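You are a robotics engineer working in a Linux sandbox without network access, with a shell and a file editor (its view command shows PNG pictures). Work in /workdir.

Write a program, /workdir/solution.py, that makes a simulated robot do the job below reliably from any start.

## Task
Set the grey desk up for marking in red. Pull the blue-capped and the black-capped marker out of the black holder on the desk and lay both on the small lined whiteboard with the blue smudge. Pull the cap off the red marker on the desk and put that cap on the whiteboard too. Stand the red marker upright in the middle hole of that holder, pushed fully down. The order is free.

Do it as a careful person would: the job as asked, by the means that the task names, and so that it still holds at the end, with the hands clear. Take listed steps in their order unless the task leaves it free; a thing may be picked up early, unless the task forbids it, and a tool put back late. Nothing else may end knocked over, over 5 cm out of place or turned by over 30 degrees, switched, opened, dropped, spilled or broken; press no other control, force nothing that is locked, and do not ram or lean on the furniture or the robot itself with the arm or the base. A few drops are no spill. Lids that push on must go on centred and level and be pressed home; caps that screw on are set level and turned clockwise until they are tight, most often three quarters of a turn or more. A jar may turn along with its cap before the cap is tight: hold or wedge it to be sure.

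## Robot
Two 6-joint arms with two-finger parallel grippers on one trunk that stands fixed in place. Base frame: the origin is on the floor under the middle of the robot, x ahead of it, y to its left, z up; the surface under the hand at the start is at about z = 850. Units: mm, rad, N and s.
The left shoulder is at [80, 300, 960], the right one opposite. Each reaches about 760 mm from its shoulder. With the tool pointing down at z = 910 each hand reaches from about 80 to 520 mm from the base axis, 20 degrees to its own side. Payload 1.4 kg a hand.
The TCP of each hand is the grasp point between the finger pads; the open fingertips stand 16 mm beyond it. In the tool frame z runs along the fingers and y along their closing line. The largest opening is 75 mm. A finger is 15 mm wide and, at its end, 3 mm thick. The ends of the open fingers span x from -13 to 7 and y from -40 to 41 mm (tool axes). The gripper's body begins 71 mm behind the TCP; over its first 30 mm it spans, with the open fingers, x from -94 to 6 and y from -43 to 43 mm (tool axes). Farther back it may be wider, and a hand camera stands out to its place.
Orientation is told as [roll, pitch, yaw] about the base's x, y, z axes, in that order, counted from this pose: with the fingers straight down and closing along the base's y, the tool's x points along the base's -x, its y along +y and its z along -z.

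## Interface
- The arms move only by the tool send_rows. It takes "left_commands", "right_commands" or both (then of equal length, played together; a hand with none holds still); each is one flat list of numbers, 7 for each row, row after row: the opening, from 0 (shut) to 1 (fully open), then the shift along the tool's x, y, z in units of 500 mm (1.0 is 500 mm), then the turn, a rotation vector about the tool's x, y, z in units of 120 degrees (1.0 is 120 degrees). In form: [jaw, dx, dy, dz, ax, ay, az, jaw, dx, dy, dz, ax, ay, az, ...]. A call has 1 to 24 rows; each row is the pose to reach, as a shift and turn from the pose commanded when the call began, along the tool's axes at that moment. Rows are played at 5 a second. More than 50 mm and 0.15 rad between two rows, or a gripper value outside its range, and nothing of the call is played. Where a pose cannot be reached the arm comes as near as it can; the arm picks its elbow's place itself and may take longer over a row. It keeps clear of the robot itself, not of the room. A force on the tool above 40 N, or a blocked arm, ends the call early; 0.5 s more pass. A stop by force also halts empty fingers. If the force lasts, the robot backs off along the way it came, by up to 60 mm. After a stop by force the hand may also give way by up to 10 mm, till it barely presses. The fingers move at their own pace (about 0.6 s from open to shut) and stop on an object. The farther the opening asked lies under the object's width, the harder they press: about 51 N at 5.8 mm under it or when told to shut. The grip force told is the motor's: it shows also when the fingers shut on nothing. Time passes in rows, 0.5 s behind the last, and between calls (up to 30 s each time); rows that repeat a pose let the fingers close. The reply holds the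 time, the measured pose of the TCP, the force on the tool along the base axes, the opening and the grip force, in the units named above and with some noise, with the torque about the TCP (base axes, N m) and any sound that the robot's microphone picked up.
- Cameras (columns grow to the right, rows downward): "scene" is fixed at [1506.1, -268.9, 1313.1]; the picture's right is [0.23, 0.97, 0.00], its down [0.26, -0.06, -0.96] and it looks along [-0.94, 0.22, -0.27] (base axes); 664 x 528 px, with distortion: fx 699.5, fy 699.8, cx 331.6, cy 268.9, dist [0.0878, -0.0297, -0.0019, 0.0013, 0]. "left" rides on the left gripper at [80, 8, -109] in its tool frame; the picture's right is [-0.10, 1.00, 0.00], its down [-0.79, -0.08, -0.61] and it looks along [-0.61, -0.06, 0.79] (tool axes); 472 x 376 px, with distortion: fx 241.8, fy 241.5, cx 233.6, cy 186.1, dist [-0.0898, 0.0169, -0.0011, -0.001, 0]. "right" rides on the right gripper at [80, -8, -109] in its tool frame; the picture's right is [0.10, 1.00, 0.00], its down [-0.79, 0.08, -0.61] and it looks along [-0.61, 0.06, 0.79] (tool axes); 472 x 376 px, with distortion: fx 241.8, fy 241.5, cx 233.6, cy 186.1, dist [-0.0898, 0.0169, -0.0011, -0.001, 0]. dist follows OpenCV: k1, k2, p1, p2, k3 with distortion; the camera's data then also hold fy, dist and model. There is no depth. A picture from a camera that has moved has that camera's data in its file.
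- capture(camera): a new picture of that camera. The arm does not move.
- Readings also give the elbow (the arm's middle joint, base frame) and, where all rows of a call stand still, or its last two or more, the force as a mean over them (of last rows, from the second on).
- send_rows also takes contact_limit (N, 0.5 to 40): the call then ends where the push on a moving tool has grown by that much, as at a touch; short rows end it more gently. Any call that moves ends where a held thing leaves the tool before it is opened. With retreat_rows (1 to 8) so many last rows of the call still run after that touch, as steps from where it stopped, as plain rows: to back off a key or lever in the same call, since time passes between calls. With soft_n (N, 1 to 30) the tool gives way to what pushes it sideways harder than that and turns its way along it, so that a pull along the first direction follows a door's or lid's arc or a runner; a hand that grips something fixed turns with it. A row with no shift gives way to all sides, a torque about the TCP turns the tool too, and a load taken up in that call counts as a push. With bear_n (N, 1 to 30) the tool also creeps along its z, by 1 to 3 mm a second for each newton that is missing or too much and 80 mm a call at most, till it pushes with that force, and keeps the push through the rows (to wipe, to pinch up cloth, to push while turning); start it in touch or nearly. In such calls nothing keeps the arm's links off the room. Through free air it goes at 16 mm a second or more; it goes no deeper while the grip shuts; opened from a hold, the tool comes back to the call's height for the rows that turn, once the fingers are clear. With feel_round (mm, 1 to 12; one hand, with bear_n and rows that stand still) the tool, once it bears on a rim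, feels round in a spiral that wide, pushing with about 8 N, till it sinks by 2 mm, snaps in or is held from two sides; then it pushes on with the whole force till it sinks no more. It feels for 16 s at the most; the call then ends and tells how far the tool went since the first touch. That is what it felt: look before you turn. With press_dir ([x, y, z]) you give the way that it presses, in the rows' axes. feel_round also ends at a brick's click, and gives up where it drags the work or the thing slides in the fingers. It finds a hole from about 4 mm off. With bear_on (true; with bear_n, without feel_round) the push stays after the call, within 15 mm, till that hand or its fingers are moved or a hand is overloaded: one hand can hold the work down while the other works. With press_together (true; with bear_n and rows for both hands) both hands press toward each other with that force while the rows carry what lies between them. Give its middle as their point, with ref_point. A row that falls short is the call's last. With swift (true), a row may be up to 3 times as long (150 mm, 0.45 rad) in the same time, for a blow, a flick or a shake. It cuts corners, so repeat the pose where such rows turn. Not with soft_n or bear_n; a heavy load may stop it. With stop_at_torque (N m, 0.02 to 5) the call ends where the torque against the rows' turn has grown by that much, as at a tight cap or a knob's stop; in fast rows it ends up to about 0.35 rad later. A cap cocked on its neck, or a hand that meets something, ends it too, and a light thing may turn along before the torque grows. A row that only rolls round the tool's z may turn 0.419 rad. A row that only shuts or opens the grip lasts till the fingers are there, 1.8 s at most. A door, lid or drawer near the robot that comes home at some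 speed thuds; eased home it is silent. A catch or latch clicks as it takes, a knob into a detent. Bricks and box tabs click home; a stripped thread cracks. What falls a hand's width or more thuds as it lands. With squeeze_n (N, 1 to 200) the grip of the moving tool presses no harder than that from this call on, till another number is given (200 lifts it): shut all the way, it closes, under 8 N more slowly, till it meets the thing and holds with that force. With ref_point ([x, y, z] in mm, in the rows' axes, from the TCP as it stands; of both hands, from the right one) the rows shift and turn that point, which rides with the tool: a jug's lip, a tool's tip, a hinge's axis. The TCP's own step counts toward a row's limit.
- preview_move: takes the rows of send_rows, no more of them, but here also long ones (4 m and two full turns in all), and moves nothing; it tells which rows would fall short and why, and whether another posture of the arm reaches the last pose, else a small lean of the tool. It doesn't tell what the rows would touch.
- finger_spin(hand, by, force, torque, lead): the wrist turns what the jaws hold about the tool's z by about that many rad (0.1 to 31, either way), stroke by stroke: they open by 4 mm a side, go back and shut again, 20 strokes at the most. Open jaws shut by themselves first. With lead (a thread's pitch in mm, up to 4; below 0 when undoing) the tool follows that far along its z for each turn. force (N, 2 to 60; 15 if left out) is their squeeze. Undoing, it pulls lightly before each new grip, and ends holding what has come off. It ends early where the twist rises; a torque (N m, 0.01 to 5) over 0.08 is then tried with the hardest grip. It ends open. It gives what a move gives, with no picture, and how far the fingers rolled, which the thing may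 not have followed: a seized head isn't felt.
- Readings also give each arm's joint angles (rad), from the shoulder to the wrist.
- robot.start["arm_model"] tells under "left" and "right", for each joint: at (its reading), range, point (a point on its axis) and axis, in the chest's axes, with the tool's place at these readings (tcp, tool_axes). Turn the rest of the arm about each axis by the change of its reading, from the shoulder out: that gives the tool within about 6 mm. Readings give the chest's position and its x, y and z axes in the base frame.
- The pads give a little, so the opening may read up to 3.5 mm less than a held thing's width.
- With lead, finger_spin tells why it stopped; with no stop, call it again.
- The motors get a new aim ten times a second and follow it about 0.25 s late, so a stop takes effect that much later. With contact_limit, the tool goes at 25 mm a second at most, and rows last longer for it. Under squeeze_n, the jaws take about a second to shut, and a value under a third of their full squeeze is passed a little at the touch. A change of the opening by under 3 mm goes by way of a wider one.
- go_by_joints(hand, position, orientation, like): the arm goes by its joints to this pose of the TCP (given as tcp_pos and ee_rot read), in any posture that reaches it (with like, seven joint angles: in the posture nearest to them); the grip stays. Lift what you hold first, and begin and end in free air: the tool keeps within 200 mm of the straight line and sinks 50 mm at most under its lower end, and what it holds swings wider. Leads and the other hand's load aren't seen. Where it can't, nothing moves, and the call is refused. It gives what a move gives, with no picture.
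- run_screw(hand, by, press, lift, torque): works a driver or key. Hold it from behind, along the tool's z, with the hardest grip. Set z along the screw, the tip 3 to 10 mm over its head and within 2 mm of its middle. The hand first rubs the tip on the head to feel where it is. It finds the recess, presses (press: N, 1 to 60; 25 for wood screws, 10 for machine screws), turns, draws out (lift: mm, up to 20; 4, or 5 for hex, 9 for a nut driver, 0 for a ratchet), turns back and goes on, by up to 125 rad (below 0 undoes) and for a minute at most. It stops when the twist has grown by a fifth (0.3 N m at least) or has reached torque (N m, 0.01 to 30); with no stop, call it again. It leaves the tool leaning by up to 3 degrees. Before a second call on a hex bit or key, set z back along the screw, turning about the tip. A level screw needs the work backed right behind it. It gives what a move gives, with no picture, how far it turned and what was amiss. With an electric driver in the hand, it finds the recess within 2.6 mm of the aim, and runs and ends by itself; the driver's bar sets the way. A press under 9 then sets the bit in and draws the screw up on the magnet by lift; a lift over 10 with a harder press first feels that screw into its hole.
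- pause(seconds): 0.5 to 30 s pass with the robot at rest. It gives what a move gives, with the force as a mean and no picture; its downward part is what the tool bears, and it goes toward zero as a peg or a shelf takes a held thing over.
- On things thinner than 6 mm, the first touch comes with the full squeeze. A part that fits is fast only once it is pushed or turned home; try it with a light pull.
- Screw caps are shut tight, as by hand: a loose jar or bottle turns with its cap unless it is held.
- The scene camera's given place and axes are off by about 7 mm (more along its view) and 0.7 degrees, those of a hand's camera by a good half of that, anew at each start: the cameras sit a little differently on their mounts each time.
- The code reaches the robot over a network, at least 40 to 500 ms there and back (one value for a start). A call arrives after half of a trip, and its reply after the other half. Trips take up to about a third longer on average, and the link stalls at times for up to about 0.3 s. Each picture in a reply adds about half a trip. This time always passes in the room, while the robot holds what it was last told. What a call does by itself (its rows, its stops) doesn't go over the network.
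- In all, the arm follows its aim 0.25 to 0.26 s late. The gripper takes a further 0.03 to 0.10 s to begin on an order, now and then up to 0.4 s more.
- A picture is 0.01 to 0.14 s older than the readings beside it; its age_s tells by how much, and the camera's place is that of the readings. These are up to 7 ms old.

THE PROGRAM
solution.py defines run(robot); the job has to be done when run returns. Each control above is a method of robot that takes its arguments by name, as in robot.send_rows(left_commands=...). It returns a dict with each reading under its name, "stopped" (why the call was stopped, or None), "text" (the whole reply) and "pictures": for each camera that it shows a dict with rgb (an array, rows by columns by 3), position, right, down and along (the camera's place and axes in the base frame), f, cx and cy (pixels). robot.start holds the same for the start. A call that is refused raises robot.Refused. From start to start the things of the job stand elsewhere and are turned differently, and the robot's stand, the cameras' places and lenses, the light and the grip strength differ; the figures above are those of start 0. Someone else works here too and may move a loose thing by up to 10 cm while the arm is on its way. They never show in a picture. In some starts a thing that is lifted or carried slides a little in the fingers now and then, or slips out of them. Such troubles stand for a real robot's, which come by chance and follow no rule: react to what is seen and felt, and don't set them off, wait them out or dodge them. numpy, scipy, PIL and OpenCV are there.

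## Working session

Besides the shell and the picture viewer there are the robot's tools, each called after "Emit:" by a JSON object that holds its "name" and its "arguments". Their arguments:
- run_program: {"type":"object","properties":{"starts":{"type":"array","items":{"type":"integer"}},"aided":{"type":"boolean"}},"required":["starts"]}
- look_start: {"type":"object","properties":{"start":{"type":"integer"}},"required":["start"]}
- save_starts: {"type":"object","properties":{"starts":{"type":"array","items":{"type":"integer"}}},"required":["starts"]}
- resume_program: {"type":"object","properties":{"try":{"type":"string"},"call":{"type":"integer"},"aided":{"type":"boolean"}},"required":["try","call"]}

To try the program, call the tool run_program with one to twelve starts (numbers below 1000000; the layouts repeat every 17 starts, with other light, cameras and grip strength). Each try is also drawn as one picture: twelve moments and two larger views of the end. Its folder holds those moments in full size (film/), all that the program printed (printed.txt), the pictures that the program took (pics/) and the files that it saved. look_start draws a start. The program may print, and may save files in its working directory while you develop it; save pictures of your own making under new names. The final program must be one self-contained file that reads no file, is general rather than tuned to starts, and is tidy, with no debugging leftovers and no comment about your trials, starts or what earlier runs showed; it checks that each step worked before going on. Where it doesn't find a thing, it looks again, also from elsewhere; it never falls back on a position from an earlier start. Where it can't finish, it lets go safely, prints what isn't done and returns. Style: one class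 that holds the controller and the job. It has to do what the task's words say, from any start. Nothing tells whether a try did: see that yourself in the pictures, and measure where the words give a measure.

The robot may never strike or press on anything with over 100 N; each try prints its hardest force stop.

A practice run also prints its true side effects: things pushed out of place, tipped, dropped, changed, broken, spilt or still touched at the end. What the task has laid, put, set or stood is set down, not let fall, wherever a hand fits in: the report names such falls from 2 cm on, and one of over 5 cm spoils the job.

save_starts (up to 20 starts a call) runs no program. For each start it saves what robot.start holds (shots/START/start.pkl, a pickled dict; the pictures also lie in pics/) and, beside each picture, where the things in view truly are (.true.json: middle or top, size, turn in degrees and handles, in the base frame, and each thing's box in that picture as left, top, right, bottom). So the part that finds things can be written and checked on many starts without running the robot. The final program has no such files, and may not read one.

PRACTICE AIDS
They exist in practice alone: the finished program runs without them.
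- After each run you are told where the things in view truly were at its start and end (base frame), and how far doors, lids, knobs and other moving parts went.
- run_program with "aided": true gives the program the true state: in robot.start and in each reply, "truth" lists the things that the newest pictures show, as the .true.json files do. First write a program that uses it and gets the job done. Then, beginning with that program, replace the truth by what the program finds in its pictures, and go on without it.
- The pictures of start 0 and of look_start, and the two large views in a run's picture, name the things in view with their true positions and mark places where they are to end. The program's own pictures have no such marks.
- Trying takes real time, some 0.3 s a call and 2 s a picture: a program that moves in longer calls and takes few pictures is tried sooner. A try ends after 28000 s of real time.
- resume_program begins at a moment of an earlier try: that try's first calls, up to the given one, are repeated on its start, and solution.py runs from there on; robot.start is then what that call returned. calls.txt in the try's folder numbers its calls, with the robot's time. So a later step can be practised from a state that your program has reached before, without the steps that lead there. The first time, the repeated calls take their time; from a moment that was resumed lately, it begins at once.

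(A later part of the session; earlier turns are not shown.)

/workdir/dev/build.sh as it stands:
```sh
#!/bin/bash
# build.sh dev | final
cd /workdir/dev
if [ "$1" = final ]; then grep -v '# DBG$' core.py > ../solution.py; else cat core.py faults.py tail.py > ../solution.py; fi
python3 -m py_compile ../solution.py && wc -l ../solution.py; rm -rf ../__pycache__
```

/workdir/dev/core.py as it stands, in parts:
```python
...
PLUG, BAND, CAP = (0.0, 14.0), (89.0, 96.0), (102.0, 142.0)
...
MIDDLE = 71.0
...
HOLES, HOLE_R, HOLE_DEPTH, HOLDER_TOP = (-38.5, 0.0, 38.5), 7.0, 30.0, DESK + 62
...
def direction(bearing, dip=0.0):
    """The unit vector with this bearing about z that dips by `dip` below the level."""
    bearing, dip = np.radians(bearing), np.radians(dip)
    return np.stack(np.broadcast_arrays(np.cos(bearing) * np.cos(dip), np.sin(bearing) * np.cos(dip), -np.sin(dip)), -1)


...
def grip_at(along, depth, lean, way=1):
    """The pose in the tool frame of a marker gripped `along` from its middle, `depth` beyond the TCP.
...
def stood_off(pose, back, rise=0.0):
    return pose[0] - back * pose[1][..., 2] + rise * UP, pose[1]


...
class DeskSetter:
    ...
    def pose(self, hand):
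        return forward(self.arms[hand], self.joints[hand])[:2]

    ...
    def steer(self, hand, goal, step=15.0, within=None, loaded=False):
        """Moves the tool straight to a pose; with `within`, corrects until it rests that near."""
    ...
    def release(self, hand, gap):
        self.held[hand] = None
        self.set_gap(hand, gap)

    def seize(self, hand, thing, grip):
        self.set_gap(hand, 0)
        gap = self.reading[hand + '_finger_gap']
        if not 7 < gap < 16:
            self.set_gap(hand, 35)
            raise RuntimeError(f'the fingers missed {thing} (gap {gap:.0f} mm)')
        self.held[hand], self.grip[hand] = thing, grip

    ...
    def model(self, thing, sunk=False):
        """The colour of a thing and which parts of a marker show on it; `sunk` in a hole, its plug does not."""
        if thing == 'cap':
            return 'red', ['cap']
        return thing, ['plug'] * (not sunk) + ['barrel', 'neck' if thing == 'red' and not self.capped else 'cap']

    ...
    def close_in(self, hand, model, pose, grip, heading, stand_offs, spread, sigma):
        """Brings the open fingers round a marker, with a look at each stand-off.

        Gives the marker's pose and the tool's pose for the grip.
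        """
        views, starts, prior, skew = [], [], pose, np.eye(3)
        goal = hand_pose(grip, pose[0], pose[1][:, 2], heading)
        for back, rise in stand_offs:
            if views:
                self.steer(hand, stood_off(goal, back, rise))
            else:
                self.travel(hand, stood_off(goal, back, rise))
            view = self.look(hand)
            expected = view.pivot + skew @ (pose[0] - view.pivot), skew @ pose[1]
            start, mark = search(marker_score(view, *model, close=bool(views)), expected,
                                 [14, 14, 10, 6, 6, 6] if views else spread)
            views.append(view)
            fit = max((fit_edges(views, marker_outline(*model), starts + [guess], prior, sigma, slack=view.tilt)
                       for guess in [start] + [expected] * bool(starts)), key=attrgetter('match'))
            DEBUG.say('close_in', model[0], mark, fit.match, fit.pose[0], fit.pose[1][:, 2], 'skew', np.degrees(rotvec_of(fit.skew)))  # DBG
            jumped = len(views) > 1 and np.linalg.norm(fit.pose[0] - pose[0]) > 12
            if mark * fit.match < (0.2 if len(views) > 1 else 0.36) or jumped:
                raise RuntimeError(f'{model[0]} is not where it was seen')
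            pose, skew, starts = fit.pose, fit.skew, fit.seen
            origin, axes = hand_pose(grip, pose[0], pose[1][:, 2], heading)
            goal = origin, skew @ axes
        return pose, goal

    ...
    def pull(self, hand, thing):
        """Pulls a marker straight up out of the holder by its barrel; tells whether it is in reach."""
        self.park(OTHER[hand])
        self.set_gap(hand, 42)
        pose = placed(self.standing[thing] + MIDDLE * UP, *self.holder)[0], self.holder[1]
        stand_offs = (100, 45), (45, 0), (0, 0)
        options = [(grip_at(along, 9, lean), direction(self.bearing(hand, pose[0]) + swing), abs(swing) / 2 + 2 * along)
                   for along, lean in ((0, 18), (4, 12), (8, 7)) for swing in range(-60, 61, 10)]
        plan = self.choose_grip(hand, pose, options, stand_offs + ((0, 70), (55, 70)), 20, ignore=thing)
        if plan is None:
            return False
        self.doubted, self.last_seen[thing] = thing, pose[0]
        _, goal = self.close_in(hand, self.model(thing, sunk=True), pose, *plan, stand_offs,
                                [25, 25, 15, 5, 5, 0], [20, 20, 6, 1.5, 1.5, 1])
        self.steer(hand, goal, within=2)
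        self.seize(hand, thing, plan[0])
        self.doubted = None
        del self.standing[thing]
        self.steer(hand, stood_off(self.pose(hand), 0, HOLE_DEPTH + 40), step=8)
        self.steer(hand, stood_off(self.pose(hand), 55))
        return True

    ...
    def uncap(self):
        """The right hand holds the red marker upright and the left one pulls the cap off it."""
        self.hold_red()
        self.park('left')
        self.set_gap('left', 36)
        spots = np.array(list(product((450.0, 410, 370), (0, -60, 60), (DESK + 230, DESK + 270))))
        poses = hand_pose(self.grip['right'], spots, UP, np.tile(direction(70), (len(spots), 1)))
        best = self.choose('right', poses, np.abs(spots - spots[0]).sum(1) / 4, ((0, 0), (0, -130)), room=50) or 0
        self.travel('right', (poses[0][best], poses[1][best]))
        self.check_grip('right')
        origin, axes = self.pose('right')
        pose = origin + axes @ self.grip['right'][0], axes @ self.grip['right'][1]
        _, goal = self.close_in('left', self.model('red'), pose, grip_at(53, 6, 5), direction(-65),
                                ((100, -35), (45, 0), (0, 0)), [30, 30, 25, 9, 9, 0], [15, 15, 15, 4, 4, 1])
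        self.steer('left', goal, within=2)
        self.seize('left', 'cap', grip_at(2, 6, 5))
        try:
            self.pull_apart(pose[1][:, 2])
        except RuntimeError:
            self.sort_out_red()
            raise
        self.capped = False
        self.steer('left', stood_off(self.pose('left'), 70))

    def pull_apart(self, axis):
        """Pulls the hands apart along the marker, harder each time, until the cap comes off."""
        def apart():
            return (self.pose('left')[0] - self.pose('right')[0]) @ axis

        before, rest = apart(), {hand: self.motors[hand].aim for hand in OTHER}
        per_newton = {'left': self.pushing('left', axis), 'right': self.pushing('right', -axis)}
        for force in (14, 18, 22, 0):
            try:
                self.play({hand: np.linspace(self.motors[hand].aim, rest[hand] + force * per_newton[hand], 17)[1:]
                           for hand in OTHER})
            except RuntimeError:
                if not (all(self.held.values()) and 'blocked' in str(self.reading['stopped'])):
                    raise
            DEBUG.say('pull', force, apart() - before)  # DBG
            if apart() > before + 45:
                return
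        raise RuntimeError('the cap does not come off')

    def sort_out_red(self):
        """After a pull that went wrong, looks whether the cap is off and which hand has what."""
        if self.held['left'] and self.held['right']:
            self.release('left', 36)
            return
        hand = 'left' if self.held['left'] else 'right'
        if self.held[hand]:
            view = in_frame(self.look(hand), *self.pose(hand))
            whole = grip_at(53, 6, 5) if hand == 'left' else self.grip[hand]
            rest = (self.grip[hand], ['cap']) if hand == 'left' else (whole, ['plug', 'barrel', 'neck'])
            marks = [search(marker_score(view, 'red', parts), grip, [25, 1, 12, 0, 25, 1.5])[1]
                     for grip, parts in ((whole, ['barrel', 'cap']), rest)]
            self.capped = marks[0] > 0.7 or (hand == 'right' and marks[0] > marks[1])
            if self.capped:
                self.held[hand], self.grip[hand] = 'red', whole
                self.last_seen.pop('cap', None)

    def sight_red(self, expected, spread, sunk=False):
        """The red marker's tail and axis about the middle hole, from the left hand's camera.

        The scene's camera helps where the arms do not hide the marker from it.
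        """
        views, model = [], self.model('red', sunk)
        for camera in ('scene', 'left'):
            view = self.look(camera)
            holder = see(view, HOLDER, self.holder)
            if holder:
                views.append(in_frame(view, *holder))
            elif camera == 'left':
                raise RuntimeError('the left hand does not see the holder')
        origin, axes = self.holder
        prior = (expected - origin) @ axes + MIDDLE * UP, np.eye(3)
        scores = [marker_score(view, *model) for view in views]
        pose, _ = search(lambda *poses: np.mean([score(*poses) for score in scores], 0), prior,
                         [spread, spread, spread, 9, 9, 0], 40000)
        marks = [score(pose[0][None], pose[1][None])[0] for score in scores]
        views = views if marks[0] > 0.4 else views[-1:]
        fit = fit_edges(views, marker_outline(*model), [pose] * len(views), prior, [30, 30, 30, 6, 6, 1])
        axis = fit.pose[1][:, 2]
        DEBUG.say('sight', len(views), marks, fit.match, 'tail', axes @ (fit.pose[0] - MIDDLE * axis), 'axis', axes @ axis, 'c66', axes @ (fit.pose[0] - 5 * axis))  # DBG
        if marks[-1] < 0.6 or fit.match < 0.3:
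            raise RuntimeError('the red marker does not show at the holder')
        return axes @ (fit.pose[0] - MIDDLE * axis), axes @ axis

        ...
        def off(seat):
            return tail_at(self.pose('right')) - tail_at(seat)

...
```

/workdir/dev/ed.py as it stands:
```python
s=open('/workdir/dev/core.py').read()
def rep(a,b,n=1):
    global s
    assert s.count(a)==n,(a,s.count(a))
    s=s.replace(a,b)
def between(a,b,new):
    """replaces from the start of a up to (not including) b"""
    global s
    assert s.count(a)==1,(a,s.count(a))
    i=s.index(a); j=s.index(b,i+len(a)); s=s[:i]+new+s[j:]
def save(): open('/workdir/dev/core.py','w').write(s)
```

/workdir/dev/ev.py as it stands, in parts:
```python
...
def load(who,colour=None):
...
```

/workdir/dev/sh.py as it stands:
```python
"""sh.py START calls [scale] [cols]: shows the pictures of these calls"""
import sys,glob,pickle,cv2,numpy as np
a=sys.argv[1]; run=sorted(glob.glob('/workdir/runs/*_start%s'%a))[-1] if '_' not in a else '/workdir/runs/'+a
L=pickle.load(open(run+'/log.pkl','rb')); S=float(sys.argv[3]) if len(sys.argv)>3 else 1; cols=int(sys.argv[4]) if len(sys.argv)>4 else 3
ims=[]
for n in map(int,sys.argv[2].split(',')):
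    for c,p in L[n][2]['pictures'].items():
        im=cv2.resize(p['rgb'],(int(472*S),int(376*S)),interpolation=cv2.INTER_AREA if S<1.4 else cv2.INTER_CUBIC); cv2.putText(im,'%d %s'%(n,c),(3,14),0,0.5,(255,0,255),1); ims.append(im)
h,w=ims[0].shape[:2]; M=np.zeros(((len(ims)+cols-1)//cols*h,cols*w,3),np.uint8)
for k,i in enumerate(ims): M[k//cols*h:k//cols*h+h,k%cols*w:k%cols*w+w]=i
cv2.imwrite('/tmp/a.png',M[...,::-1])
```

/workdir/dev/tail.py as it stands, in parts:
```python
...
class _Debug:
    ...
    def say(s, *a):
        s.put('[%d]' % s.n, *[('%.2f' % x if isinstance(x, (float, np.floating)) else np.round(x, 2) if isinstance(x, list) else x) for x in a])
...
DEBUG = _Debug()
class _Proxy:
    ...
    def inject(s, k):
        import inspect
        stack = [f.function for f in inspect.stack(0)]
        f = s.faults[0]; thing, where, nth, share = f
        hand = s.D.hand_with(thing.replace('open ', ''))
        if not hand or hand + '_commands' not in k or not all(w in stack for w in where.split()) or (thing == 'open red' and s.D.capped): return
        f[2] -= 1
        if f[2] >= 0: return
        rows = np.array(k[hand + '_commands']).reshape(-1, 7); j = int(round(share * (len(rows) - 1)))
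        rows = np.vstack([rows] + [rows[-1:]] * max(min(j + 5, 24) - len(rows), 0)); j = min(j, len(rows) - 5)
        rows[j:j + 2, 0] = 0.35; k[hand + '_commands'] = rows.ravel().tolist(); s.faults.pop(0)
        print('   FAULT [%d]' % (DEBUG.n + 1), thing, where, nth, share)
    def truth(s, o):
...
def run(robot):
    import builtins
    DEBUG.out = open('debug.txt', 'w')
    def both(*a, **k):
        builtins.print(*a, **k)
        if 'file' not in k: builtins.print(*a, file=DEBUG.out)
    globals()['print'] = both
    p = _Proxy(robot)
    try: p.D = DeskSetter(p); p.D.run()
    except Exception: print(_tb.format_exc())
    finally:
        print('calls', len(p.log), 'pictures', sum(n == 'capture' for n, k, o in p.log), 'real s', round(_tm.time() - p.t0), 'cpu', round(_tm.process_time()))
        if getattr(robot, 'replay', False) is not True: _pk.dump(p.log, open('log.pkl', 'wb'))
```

```bash
cd /workdir/runs && python3 - <<'E'
import pickle, numpy as np
for run,rng in (('022_start221',range(61,67)),('022_start223',range(32,38)),('022_start230',range(63,70))):
    L=pickle.load(open(run+'/log.pkl','rb')); print(run)
    for i in rng:
        n,k,o=L[i]
        if 'left_finger_gap' in o: print(' ',i,n,o['t'],o['left_finger_gap'],o['left_tcp_pos'],o['left_wrist_force'],o['stopped'])
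L=pickle.load(open('022_start226/log.pkl','rb')); print({k:v for k,v in L[152][2].items() if k not in('pictures','truth','text') and not k.startswith(('left_','right_'))}); print(L[152][2]['text'][-300:])
E
echo ---223; awk '/FAULT \[34\]/{f=1} f' 022_start223/debug.txt | cut -c1-190 | head -12
echo ---232; awk '/FAULT \[65\]/{f=1} f' 022_start232/debug.txt | cut -c1-150 | grep "close_in black\|Could\|T black\|lying black.* 0 [FT]" | awk '$2!="lying" || $4>0.8' | head -30
echo ---235; awk '/FAULT \[39\]/{f=1} f' 022_start235/debug.txt | cut -c1-150 | grep "close_in blue\|Could\|T blue\|lying blue\|travel" | awk '$2!="lying" || $4>0.6' | head -40
```

```text
022_start221
  61 send_rows 102.2 9.1 [579.6, -122.2, 985.5] [-5.1, 4.2, -0.5] None
  62 send_rows 104.8 9.1 [579.2, -123.8, 1047.0] [-3.5, 3.1, -3.6] None
  63 send_rows 106.6 12.1 [539.7, -94.3, 1071.9] [4.7, -4.9, 1.0] None
  66 send_rows 115.8 12.1 [402.9, 201.7, 909.3] [2.8, -1.8, 4.8] None
022_start223
  32 send_rows 61.4 42.1 [547.6, -37.7, 947.0] [-0.1, 0.2, 2.6] None
  33 send_rows 63.1 9.1 [547.9, -37.6, 946.7] [1.0, -0.4, 2.9] None
  34 send_rows 67.1 12.2 [548.9, -38.6, 1013.8] [1.2, -0.6, -0.1] None
  35 send_rows 69.0 12.2 [506.0, -10.3, 1035.8] [6.4, -5.8, 1.3] None
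022_start230
  63 send_rows 96.2 9.5 [538.1, -115.6, 967.4] [-3.4, 1.9, 0.0] None
  64 send_rows 98.7 9.4 [539.2, -115.5, 1031.1] [-0.4, 1.0, -3.2] None
  65 send_rows 101.0 10.9 [500.5, -82.8, 1052.2] [3.3, -4.0, 1.2] None
  68 send_rows 105.4 0.1 [459.6, 33.7, 950.5] [2.7, -1.0, -0.2] stopped in row 12 (left hand): the held thing left the tool; the commanded pose is now the measured one
  69 send_rows 106.7 35.1 [460.1, 33.4, 951.0] [2.3, -1.9, -0.5] None
{'stopped': 'stopped in row 16 (right hand): the held thing left the tool; the commanded pose is now the measured one', 't': 220.9, "left joints allow a turn about the tool's z of": [1.92, -1.92], "right joints allow a turn about the tool's z of": [2.269, -1.745], 'chest position': [0.0, -0.2, 960.2], 'chest axes': [[1.0, 0.0, 0.0], [0.0, 1.0, 0.0], [0.0, 0.0, 1.0]], 'heard': 'pop, thud', 'stopped in row 16 (right hand)': 'the held thing left the tool; the commanded pose is now the measured one'}
 [1.92, -1.92]
right joints allow a turn about the tool's z of: [2.269, -1.745]
chest position: [0.0, -0.2, 960.2]
chest axes: [[1.0, 0.0, 0.0], [0.0, 1.0, 0.0], [0.0, 0.0, 1.0]]
heard: pop, thud
stopped in row 16 (right hand): the held thing left the tool; the commanded pose is now the measured one
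---223
   FAULT [34] blue pull steer 0 0.95
[34] steer left [ 539.97  -39.95 1026.99] err [ 1.01 -1.   -2.91] 0.00
        T blue marker [508.0, -16.0, 971.0] yaw -92.0 tilt 1
        T black marker [533.0, -93.0, 948.0] yaw -35.0 tilt 0
        T desk marker holder [519.0, -44.0, 881.0] yaw -75.0 tilt 0
[35] steer left [ 497.35  -12.74 1042.14] err [0.64 0.11 3.98] 0.00
[36] whiteboard 0.83 [446.56 247.72 857.57] 3.09
[37] grip blue 0.62 0.14 0.11 [ 0.26 -0.01  9.1 ] [-0.95  0.   -0.3 ] was [0. 0. 9.] [-0.95 -0.   -0.31] slid [21.99  0.37 11.09] [-0.91 -0.01 -0.4 ]
        T blue marker [389.0, 182.0, 889.0] yaw -27.0 tilt 87
        T black marker [460.0, 130.0, 874.0] yaw -41.0 tilt 99
        T desk marker holder [373.0, 94.0, 883.0] yaw -32.0 tilt 88
[38] travel left [417.99 248.51 905.06] err [ 3.65 -0.83 -3.34] route 51 33.10 44.61
---232
        T black marker [620.0, 41.0, 856.0] yaw 83.0 tilt 89
Could not lay black on the whiteboard: black slipped out of the fingers.
[83] lying black 0.82 0.19 [764.08 564.08 857.13] [-0.91 -0.41  0.03] 0 False
[85] lying black 0.83 0.39 [675.45 -20.79 859.03] [ 0.18 -0.98  0.  ] 0 False
[94] lying black 0.92 0.32 [ 755.86 -465.07  862.46] [-0.76  0.65 -0.03] 0 False
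[94] lying black 0.82 0.24 [ 620.18 -113.68  927.58] [-0.79  0.61 -0.01] 0 True
Could not lay black on the whiteboard: black was not found.
[105] close_in black 0.86 0.29 [618.52  41.42 859.84] [ 1.   -0.03 -0.03] skew [-0.03 -0.23 -0.02]
Could not lay black on the whiteboard: black is not where it was seen.
Could not stand red in the middle hole: red slipped out of the fingers.
Could not stand red in the middle hole: red is not where it was seen.
[271] lying black 0.86 0.24 [587.77 -21.31 937.05] [-0.99 -0.12  0.02] 0 False
[275] lying black 0.88 0.62 [631.07  48.14 854.41] [ 1.   -0.06  0.03] 0 False
[275] lying black 0.85 0.18 [622.63 -54.38 919.78] [-0.48 -0.88 -0.01] 0 True
[280] close_in black 0.84 0.23 [623.79  39.48 855.57] [ 1.   -0.    0.04] skew [-0.03 -0.34 -0.01]
Could not lay black on the whiteboard: black is not where it was seen.
[287] lying black 0.87 0.22 [622.86 -57.44 921.5 ] [-0.94 -0.33 -0.02] 0 True
[291] lying black 0.89 0.58 [631.07  48.35 854.47] [ 1.   -0.06  0.03] 0 False
[291] lying black 0.83 0.15 [622.87 -51.65 919.92] [-0.52 -0.85  0.  ] 0 True
[296] close_in black 0.84 0.28 [619.14  40.99 859.88] [ 1.   -0.04 -0.01] skew [-0.02  0.94 -0.01]
Could not lay black on the whiteboard: black is not where it was seen.
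[303] lying black 0.87 0.20 [620.51 -55.75 922.09] [-0.93 -0.37 -0.02] 0 True
[307] lying black 0.90 0.59 [631.38  48.46 853.97] [ 1.   -0.07  0.03] 0 False
[307] lying black 0.87 0.15 [ 586.86 -121.33  927.76] [-1.   -0.01 -0.06] 0 True
[312] close_in black 0.86 0.37 [632.55  38.83 854.09] [ 1.   -0.01  0.02] skew [ 0.01  0.21 -0.  ]
Could not lay black on the whiteboard: black is not where it was seen.
[319] lying black 0.88 0.27 [588.12 -20.96 936.52] [-0.97 -0.22  0.02] 0 False
[323] lying black 0.88 0.59 [632.39  47.88 854.22] [ 1.   -0.07  0.03] 0 False
[323] lying black 0.88 0.17 [ 583.52 -117.93  929.22] [-1.    0.03 -0.07] 0 True
[328] close_in black 0.85 0.26 [620.89  40.72 859.16] [ 1.   -0.04 -0.  ] skew [-0.02  0.87 -0.01]
---235
   FAULT [39] blue lay travel 0 0.1
        T blue marker [679.0, 7.0, 856.0] yaw 91.0 tilt 89
Could not lay blue on the whiteboard: blue slipped out of the fingers.
[46] travel left [ 428.58  191.56 1016.56] err [ 2.01 -0.36  0.16] route 2 86.62 202.72
[47] lying blue 0.75 0.32 [650.11  11.55 859.1 ] [-1.    0.01 -0.  ] 0 True
[47] lying blue 0.66 0.15 [595.62   9.49 918.32] [-0.37 -0.93 -0.  ] 0 False
[47] lying blue 0.70 0.14 [578.77 -15.91 906.34] [-0.62 -0.31  0.72] -46 False
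[47] lying blue 0.70 0.10 [630.18 -49.91 890.93] [ 0.22 -0.85  0.48] -29 True
[47] lying blue 0.67 0.67 [643.18  24.59 891.11] [ 0.46 -0.73 -0.5 ] 29 False
[47] lying blue 0.74 0.72 [582.46  60.3  903.12] [ 0.38 -0.64 -0.67] 46 False
[48] travel left [440. 300. 980.] err [-0.76 -0.99  1.48] route 0 97.49 267.11
[49] travel right [ 416.98   67.15 1024.13] err [0.62 0.84 0.01] route 6 97.17 94.67
[50] lying blue 0.82 0.57 [683.05   9.16 859.31] [1.   0.03 0.01] 0 True
[50] lying blue 0.69 0.30 [673.13 -41.51 918.96] [ 0.68 -0.73 -0.  ] 0 True
[50] lying blue 0.71 0.35 [606.13 -35.58 907.59] [-0.31 -0.62  0.72] -46 False
[50] lying blue 0.71 0.33 [586.21 -40.27 891.69] [-0.55 -0.68  0.48] -29 False
[50] lying blue 0.70 0.26 [658.46 -37.36 892.15] [ 0.56 -0.67 -0.49] 29 True
[50] lying blue 0.69 0.16 [592.67 -38.17 907.66] [ 0.37 -0.59 -0.72] 46 False
[51] travel right [ 440. -300.  980.] err [-0.47 -1.4  -0.36] route 6 97.49 94.42
[52] travel left [ 478.75  140.37 1000.67] err [ 0.32  1.02 -3.25] route 0 99.50 199.52
[53] lying blue 0.75 0.54 [682.36   6.63 857.93] [1.   0.02 0.  ] 0 True
[53] lying blue 0.69 0.13 [587.95  10.23 918.12] [-0.45 -0.89 -0.  ] 0 False
[53] lying blue 0.71 0.15 [655.08   9.01 907.52] [ 0.69 -0.05  0.72] -46 True
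[53] lying blue 0.71 0.17 [668.85   8.68 890.72] [ 0.88 -0.01  0.48] -29 True
[53] lying blue 0.62 0.54 [674.16  37.76 886.49] [ 0.78 -0.44 -0.45] 29 False
[53] lying blue 0.66 0.27 [570.79  32.9  905.94] [ 0.64 -0.34 -0.69] 46 False
[54] travel left [ 355.34  135.21 1029.21] err [-1.33  1.72  0.1 ] route 0 126.29 198.67
[55] lying blue 0.68 0.42 [745.64  54.15 907.88] [0.21 0.66 0.72] -46 False
[55] lying blue 0.68 0.35 [770.22  39.56 892.14] [0.78 0.4  0.48] -29 False
[55] lying blue 0.61 0.61 [673.26  29.02 889.38] [ 0.8  -0.36 -0.48] 29 False
[56] travel left [ 498.25  314.88 1016.56] err [ 2.55  0.22 -1.64] route 0 145.01 276.40
[57] lying blue 0.68 0.53 [575.52  72.04 916.48] [-0.97 -0.24 -0.  ] 0 False
[57] lying blue 0.70 0.56 [632.11 -35.79 907.61] [ 0.16 -0.68  0.72] -46 True
[57] lying blue 0.70 0.18 [675.72  22.25 889.48] [0.83 0.27 0.48] -29 False
[57] lying blue 0.77 0.48 [625.39  36.68 887.85] [-0.41 -0.77 -0.49] 29 False
[57] lying blue 0.67 0.20 [578.68  24.53 907.  ] [ 0.62 -0.31 -0.72] 46 False
[58] travel left [ 352.77  314.3  1029.21] err [-0.81 -2.23  1.02] route 0 143.29 318.29
[59] lying blue 0.66 0.20 [736.93 -17.26 907.65] [ 0.39 -0.57  0.72] -46 False
[59] lying blue 0.73 0.63 [670.49  33.44 888.28] [0.56 0.66 0.49] -29 False
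[59] lying blue 0.69 0.50 [655.39  61.23 889.57] [ 0.77 -0.46 -0.43] 29 False
```

```bash
cd /workdir/runs && python3 - <<'E'
# real slides in runs without injected faults: change of the grip between successive looks
import re,glob,numpy as np
for f in sorted(glob.glob('01[5-7]_*/debug.txt')+glob.glob('020_*/debug.txt')):
    t=open(f).read(); out=[]
    for m in re.finditer(r'\[(\d+)\] grip (\w+) [\d. ]+\[(.*?)\] \[(.*?)\] was \[(.*?)\] \[(.*?)\]',t):
        a,ax,b,bx=[np.array(m.group(i).split(),float) for i in (3,4,5,6)]
        if abs(a[0]-b[0])>7: out.append((m.group(1),m.group(2),round(a[0]-b[0],1)))
    s=re.findall(r'.*(?:slipped|left the tool).*',t)
    if out or s: print(f,out,s)
E
grep -l "left the tool" */printed.txt
```

```text
017_start10019/debug.txt [] ['   !! [65] stopped in row 20 (left hand): the held thing left the tool; the commanded pose is now the measured one', 'Could not lay black on the whiteboard: black slipped out of the fingers.']
017_start12023/debug.txt [('66', 'black', np.float64(7.5))] []
017_start10019/printed.txt
021_start217/printed.txt
022_start226/printed.txt
022_start230/printed.txt
```

```bash
cd /workdir/dev && python3 sh.py 232 71,275,280,105 1.3 2 && cp /tmp/a.png /tmp/b.png && python3 sh.py 235 47,50,53,55 1.3 2; cd ../runs; python3 - <<'E'
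import glob,pickle,re
n=0;bad=[]
for f in glob.glob('0[12]*/printed.txt'):
    t=open(f).read()
    if 'The desk is set up' in t:
        n+=1
        if t.count('pop')!=1: bad.append((f,t.count('pop')))
print(n,bad)
E
```

```text
78 [('012_start100/printed.txt', 4), ('012_start104/printed.txt', 2), ('012_start105/printed.txt', 2)]
```

View /tmp/b.png

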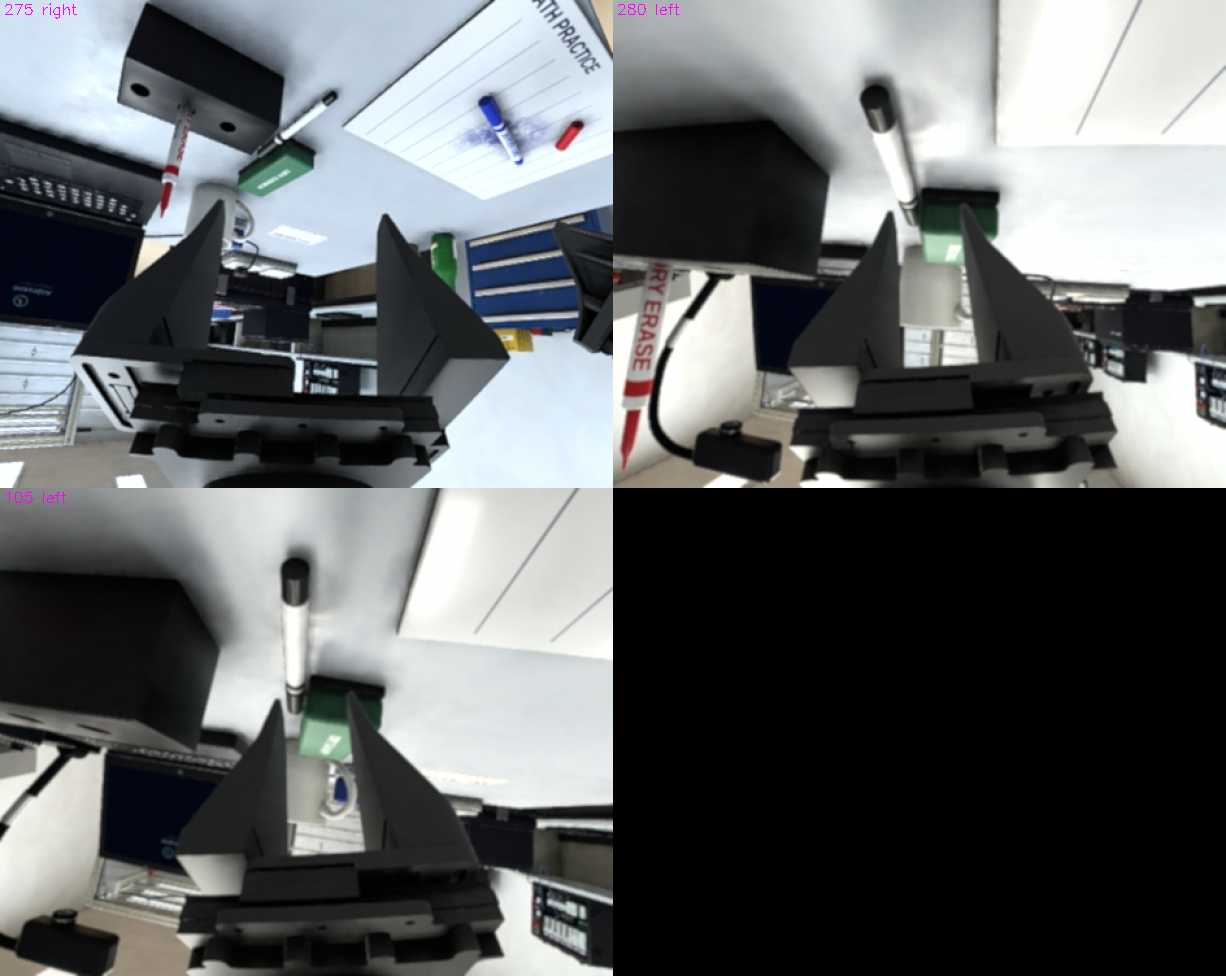

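View /tmp/a.png

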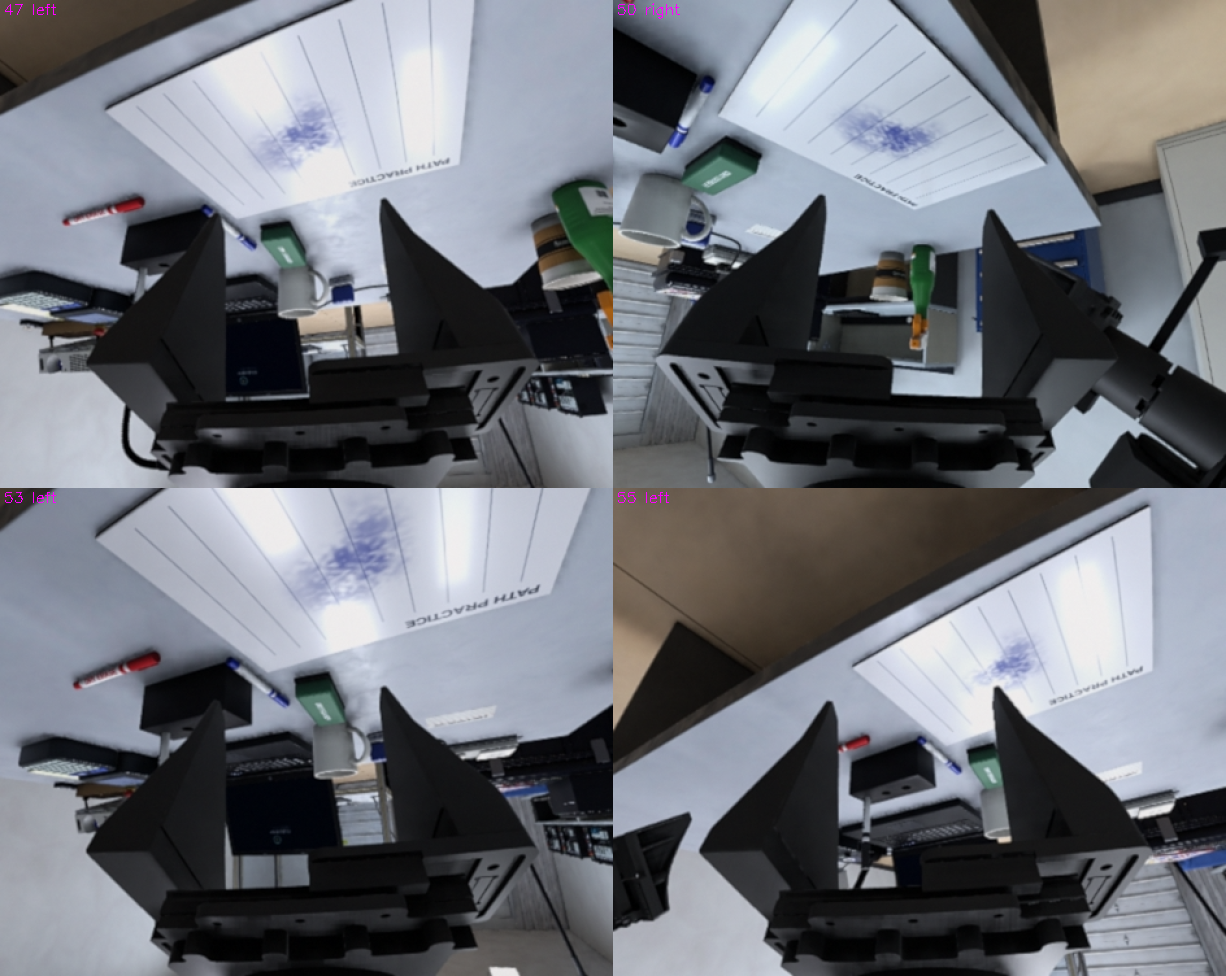

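```bash
cd /workdir/dev && python3 - <<'E'
from ed import *
rep("""        self.seize('left', 'cap', grip_at(2, 6, 5))
        try:
            self.pull_apart(pose[1][:, 2])
        except RuntimeError:
            self.sort_out_red()
            raise
        self.capped = False
        self.steer(""","""        self.seize('left', 'cap', grip_at(2, 6, 5))
        try:
            self.pull_apart(pose[1][:, 2])
        finally:
            if self.capped:
                self.keep_red_whole(grip)
        self.steer(""")
rep("""        pose = origin + axes @ self.grip['right'][0], axes @ self.grip['right'][1]
        _, goal = self.close_in('left', self.model('red'), pose, grip_at(53, 6, 5), direction(-65),""",
"""        pose, grip = (origin + axes @ self.grip['right'][0], axes @ self.grip['right'][1]), grip_at(53, 6, 5)
        _, goal = self.close_in('left', self.model('red'), pose, grip, direction(-65),""")
rep('''"""Pulls the hands apart along the marker, harder each time, until the cap comes off."""''',
    '''"""Pulls the hands apart along the marker, harder each time, until the cap pops and they have parted."""''')
rep("""                    raise
            DEBUG.say('pull', force, apart() - before)  # DBG
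            if apart() > before + 45:
                return
""","""                    raise
            finally:
                self.capped = self.capped and 'pop' not in str(self.reading.get('heard'))
            DEBUG.say('pull', force, apart() - before)  # DBG
            if apart() > before + 45:
                self.capped = False
                return
""")
between("    def sort_out_red(self):","    def sight_red(",'''    def keep_red_whole(self, grip):
        """With the cap still on, the left hand lets go of it, or has the marker at `grip` if the right one lost it."""
        self.fallen.discard('cap')
        self.last_seen.pop('cap', None)
        if self.held['right']:
            self.release('left', 36)
            self.steer('left', stood_off(self.pose('left'), 60))
        elif self.held['left']:
            self.held['left'], self.grip['left'] = 'red', grip

''')
rep("""        self.steer(hand, stood_off(self.pose(hand), 0, HOLE_DEPTH + 40), step=8)
""","""        barrel = self.reading[hand + '_finger_gap']
        self.steer(hand, stood_off(self.pose(hand), 0, HOLE_DEPTH + 40), step=8)
        slid_to_cap = self.reading[hand + '_finger_gap'] > barrel + 1.5
        if slid_to_cap:
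            origin, axes = self.grip[hand]
            self.grip[hand] = origin - (sum(CAP) / 2 - MIDDLE) * axes[:, 2], axes
            self.steer(hand, stood_off(self.pose(hand), 0, 40), step=8)
""")
rep("(0.2 if len(views) > 1 else 0.36)","(0.2 if len(views) > 1 or self.fallen else 0.36)")
save()
s=open('tail.py').read()
s=s.replace("thing, where, nth, share = f\n","thing, where, nth, share, long = (f + [2])[:5]\n")
a=s.index("        rows = np.array(k[hand"); b=s.index("        print('   FAULT")
s=s[:a]+'''        j = int(round(share * (len(k[hand + '_commands']) // 7 - 1)))
        for key in k:
            rows = np.array(k[key]).reshape(-1, 7)
            rows = np.vstack([rows] + [rows[-1:]] * max(min(j + long + 3, 24) - len(rows), 0)); i = min(j, len(rows) - long - 3)
            if key.startswith(hand): rows[i:i + long, 0] = 0.35
            k[key] = rows.ravel().tolist()
        s.faults.pop(0)
'''+s[b:]
open('tail.py','w').write(s)
E
cat > faults.py <<'E'
FAULTS = {
 5: [('red', 'pull_apart', 0, 0.95, 3)],
 1: [('red', 'pull_apart', 0, 0.9, 3)],
 6: [('cap', 'pull_apart', 0, 0.95, 3)],
 8: [('red', 'pull_apart', 0, 0.0, 14)],
 9: [('cap', 'pull_apart', 0, 0.0, 14)],
 2: [('blue', 'pull steer', 0, 0.95)],
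 11: [('black', 'lay travel', 0, 0.35)],
 0: [('blue', 'lay travel', 0, 0.3, 3), ('red', 'uncap travel', 0, 0.45, 3)],
 12: [('black', 'lay travel', 0, 0.5, 3), ('cap', 'lay travel', 0, 0.1, 3)],
 4: [('blue', 'pull steer', 0, 0.9, 3), ('open red', 'stand_red travel', 0, 0.6, 3)],
}
E
./build.sh dev
```

```text
1501 ../solution.py
```

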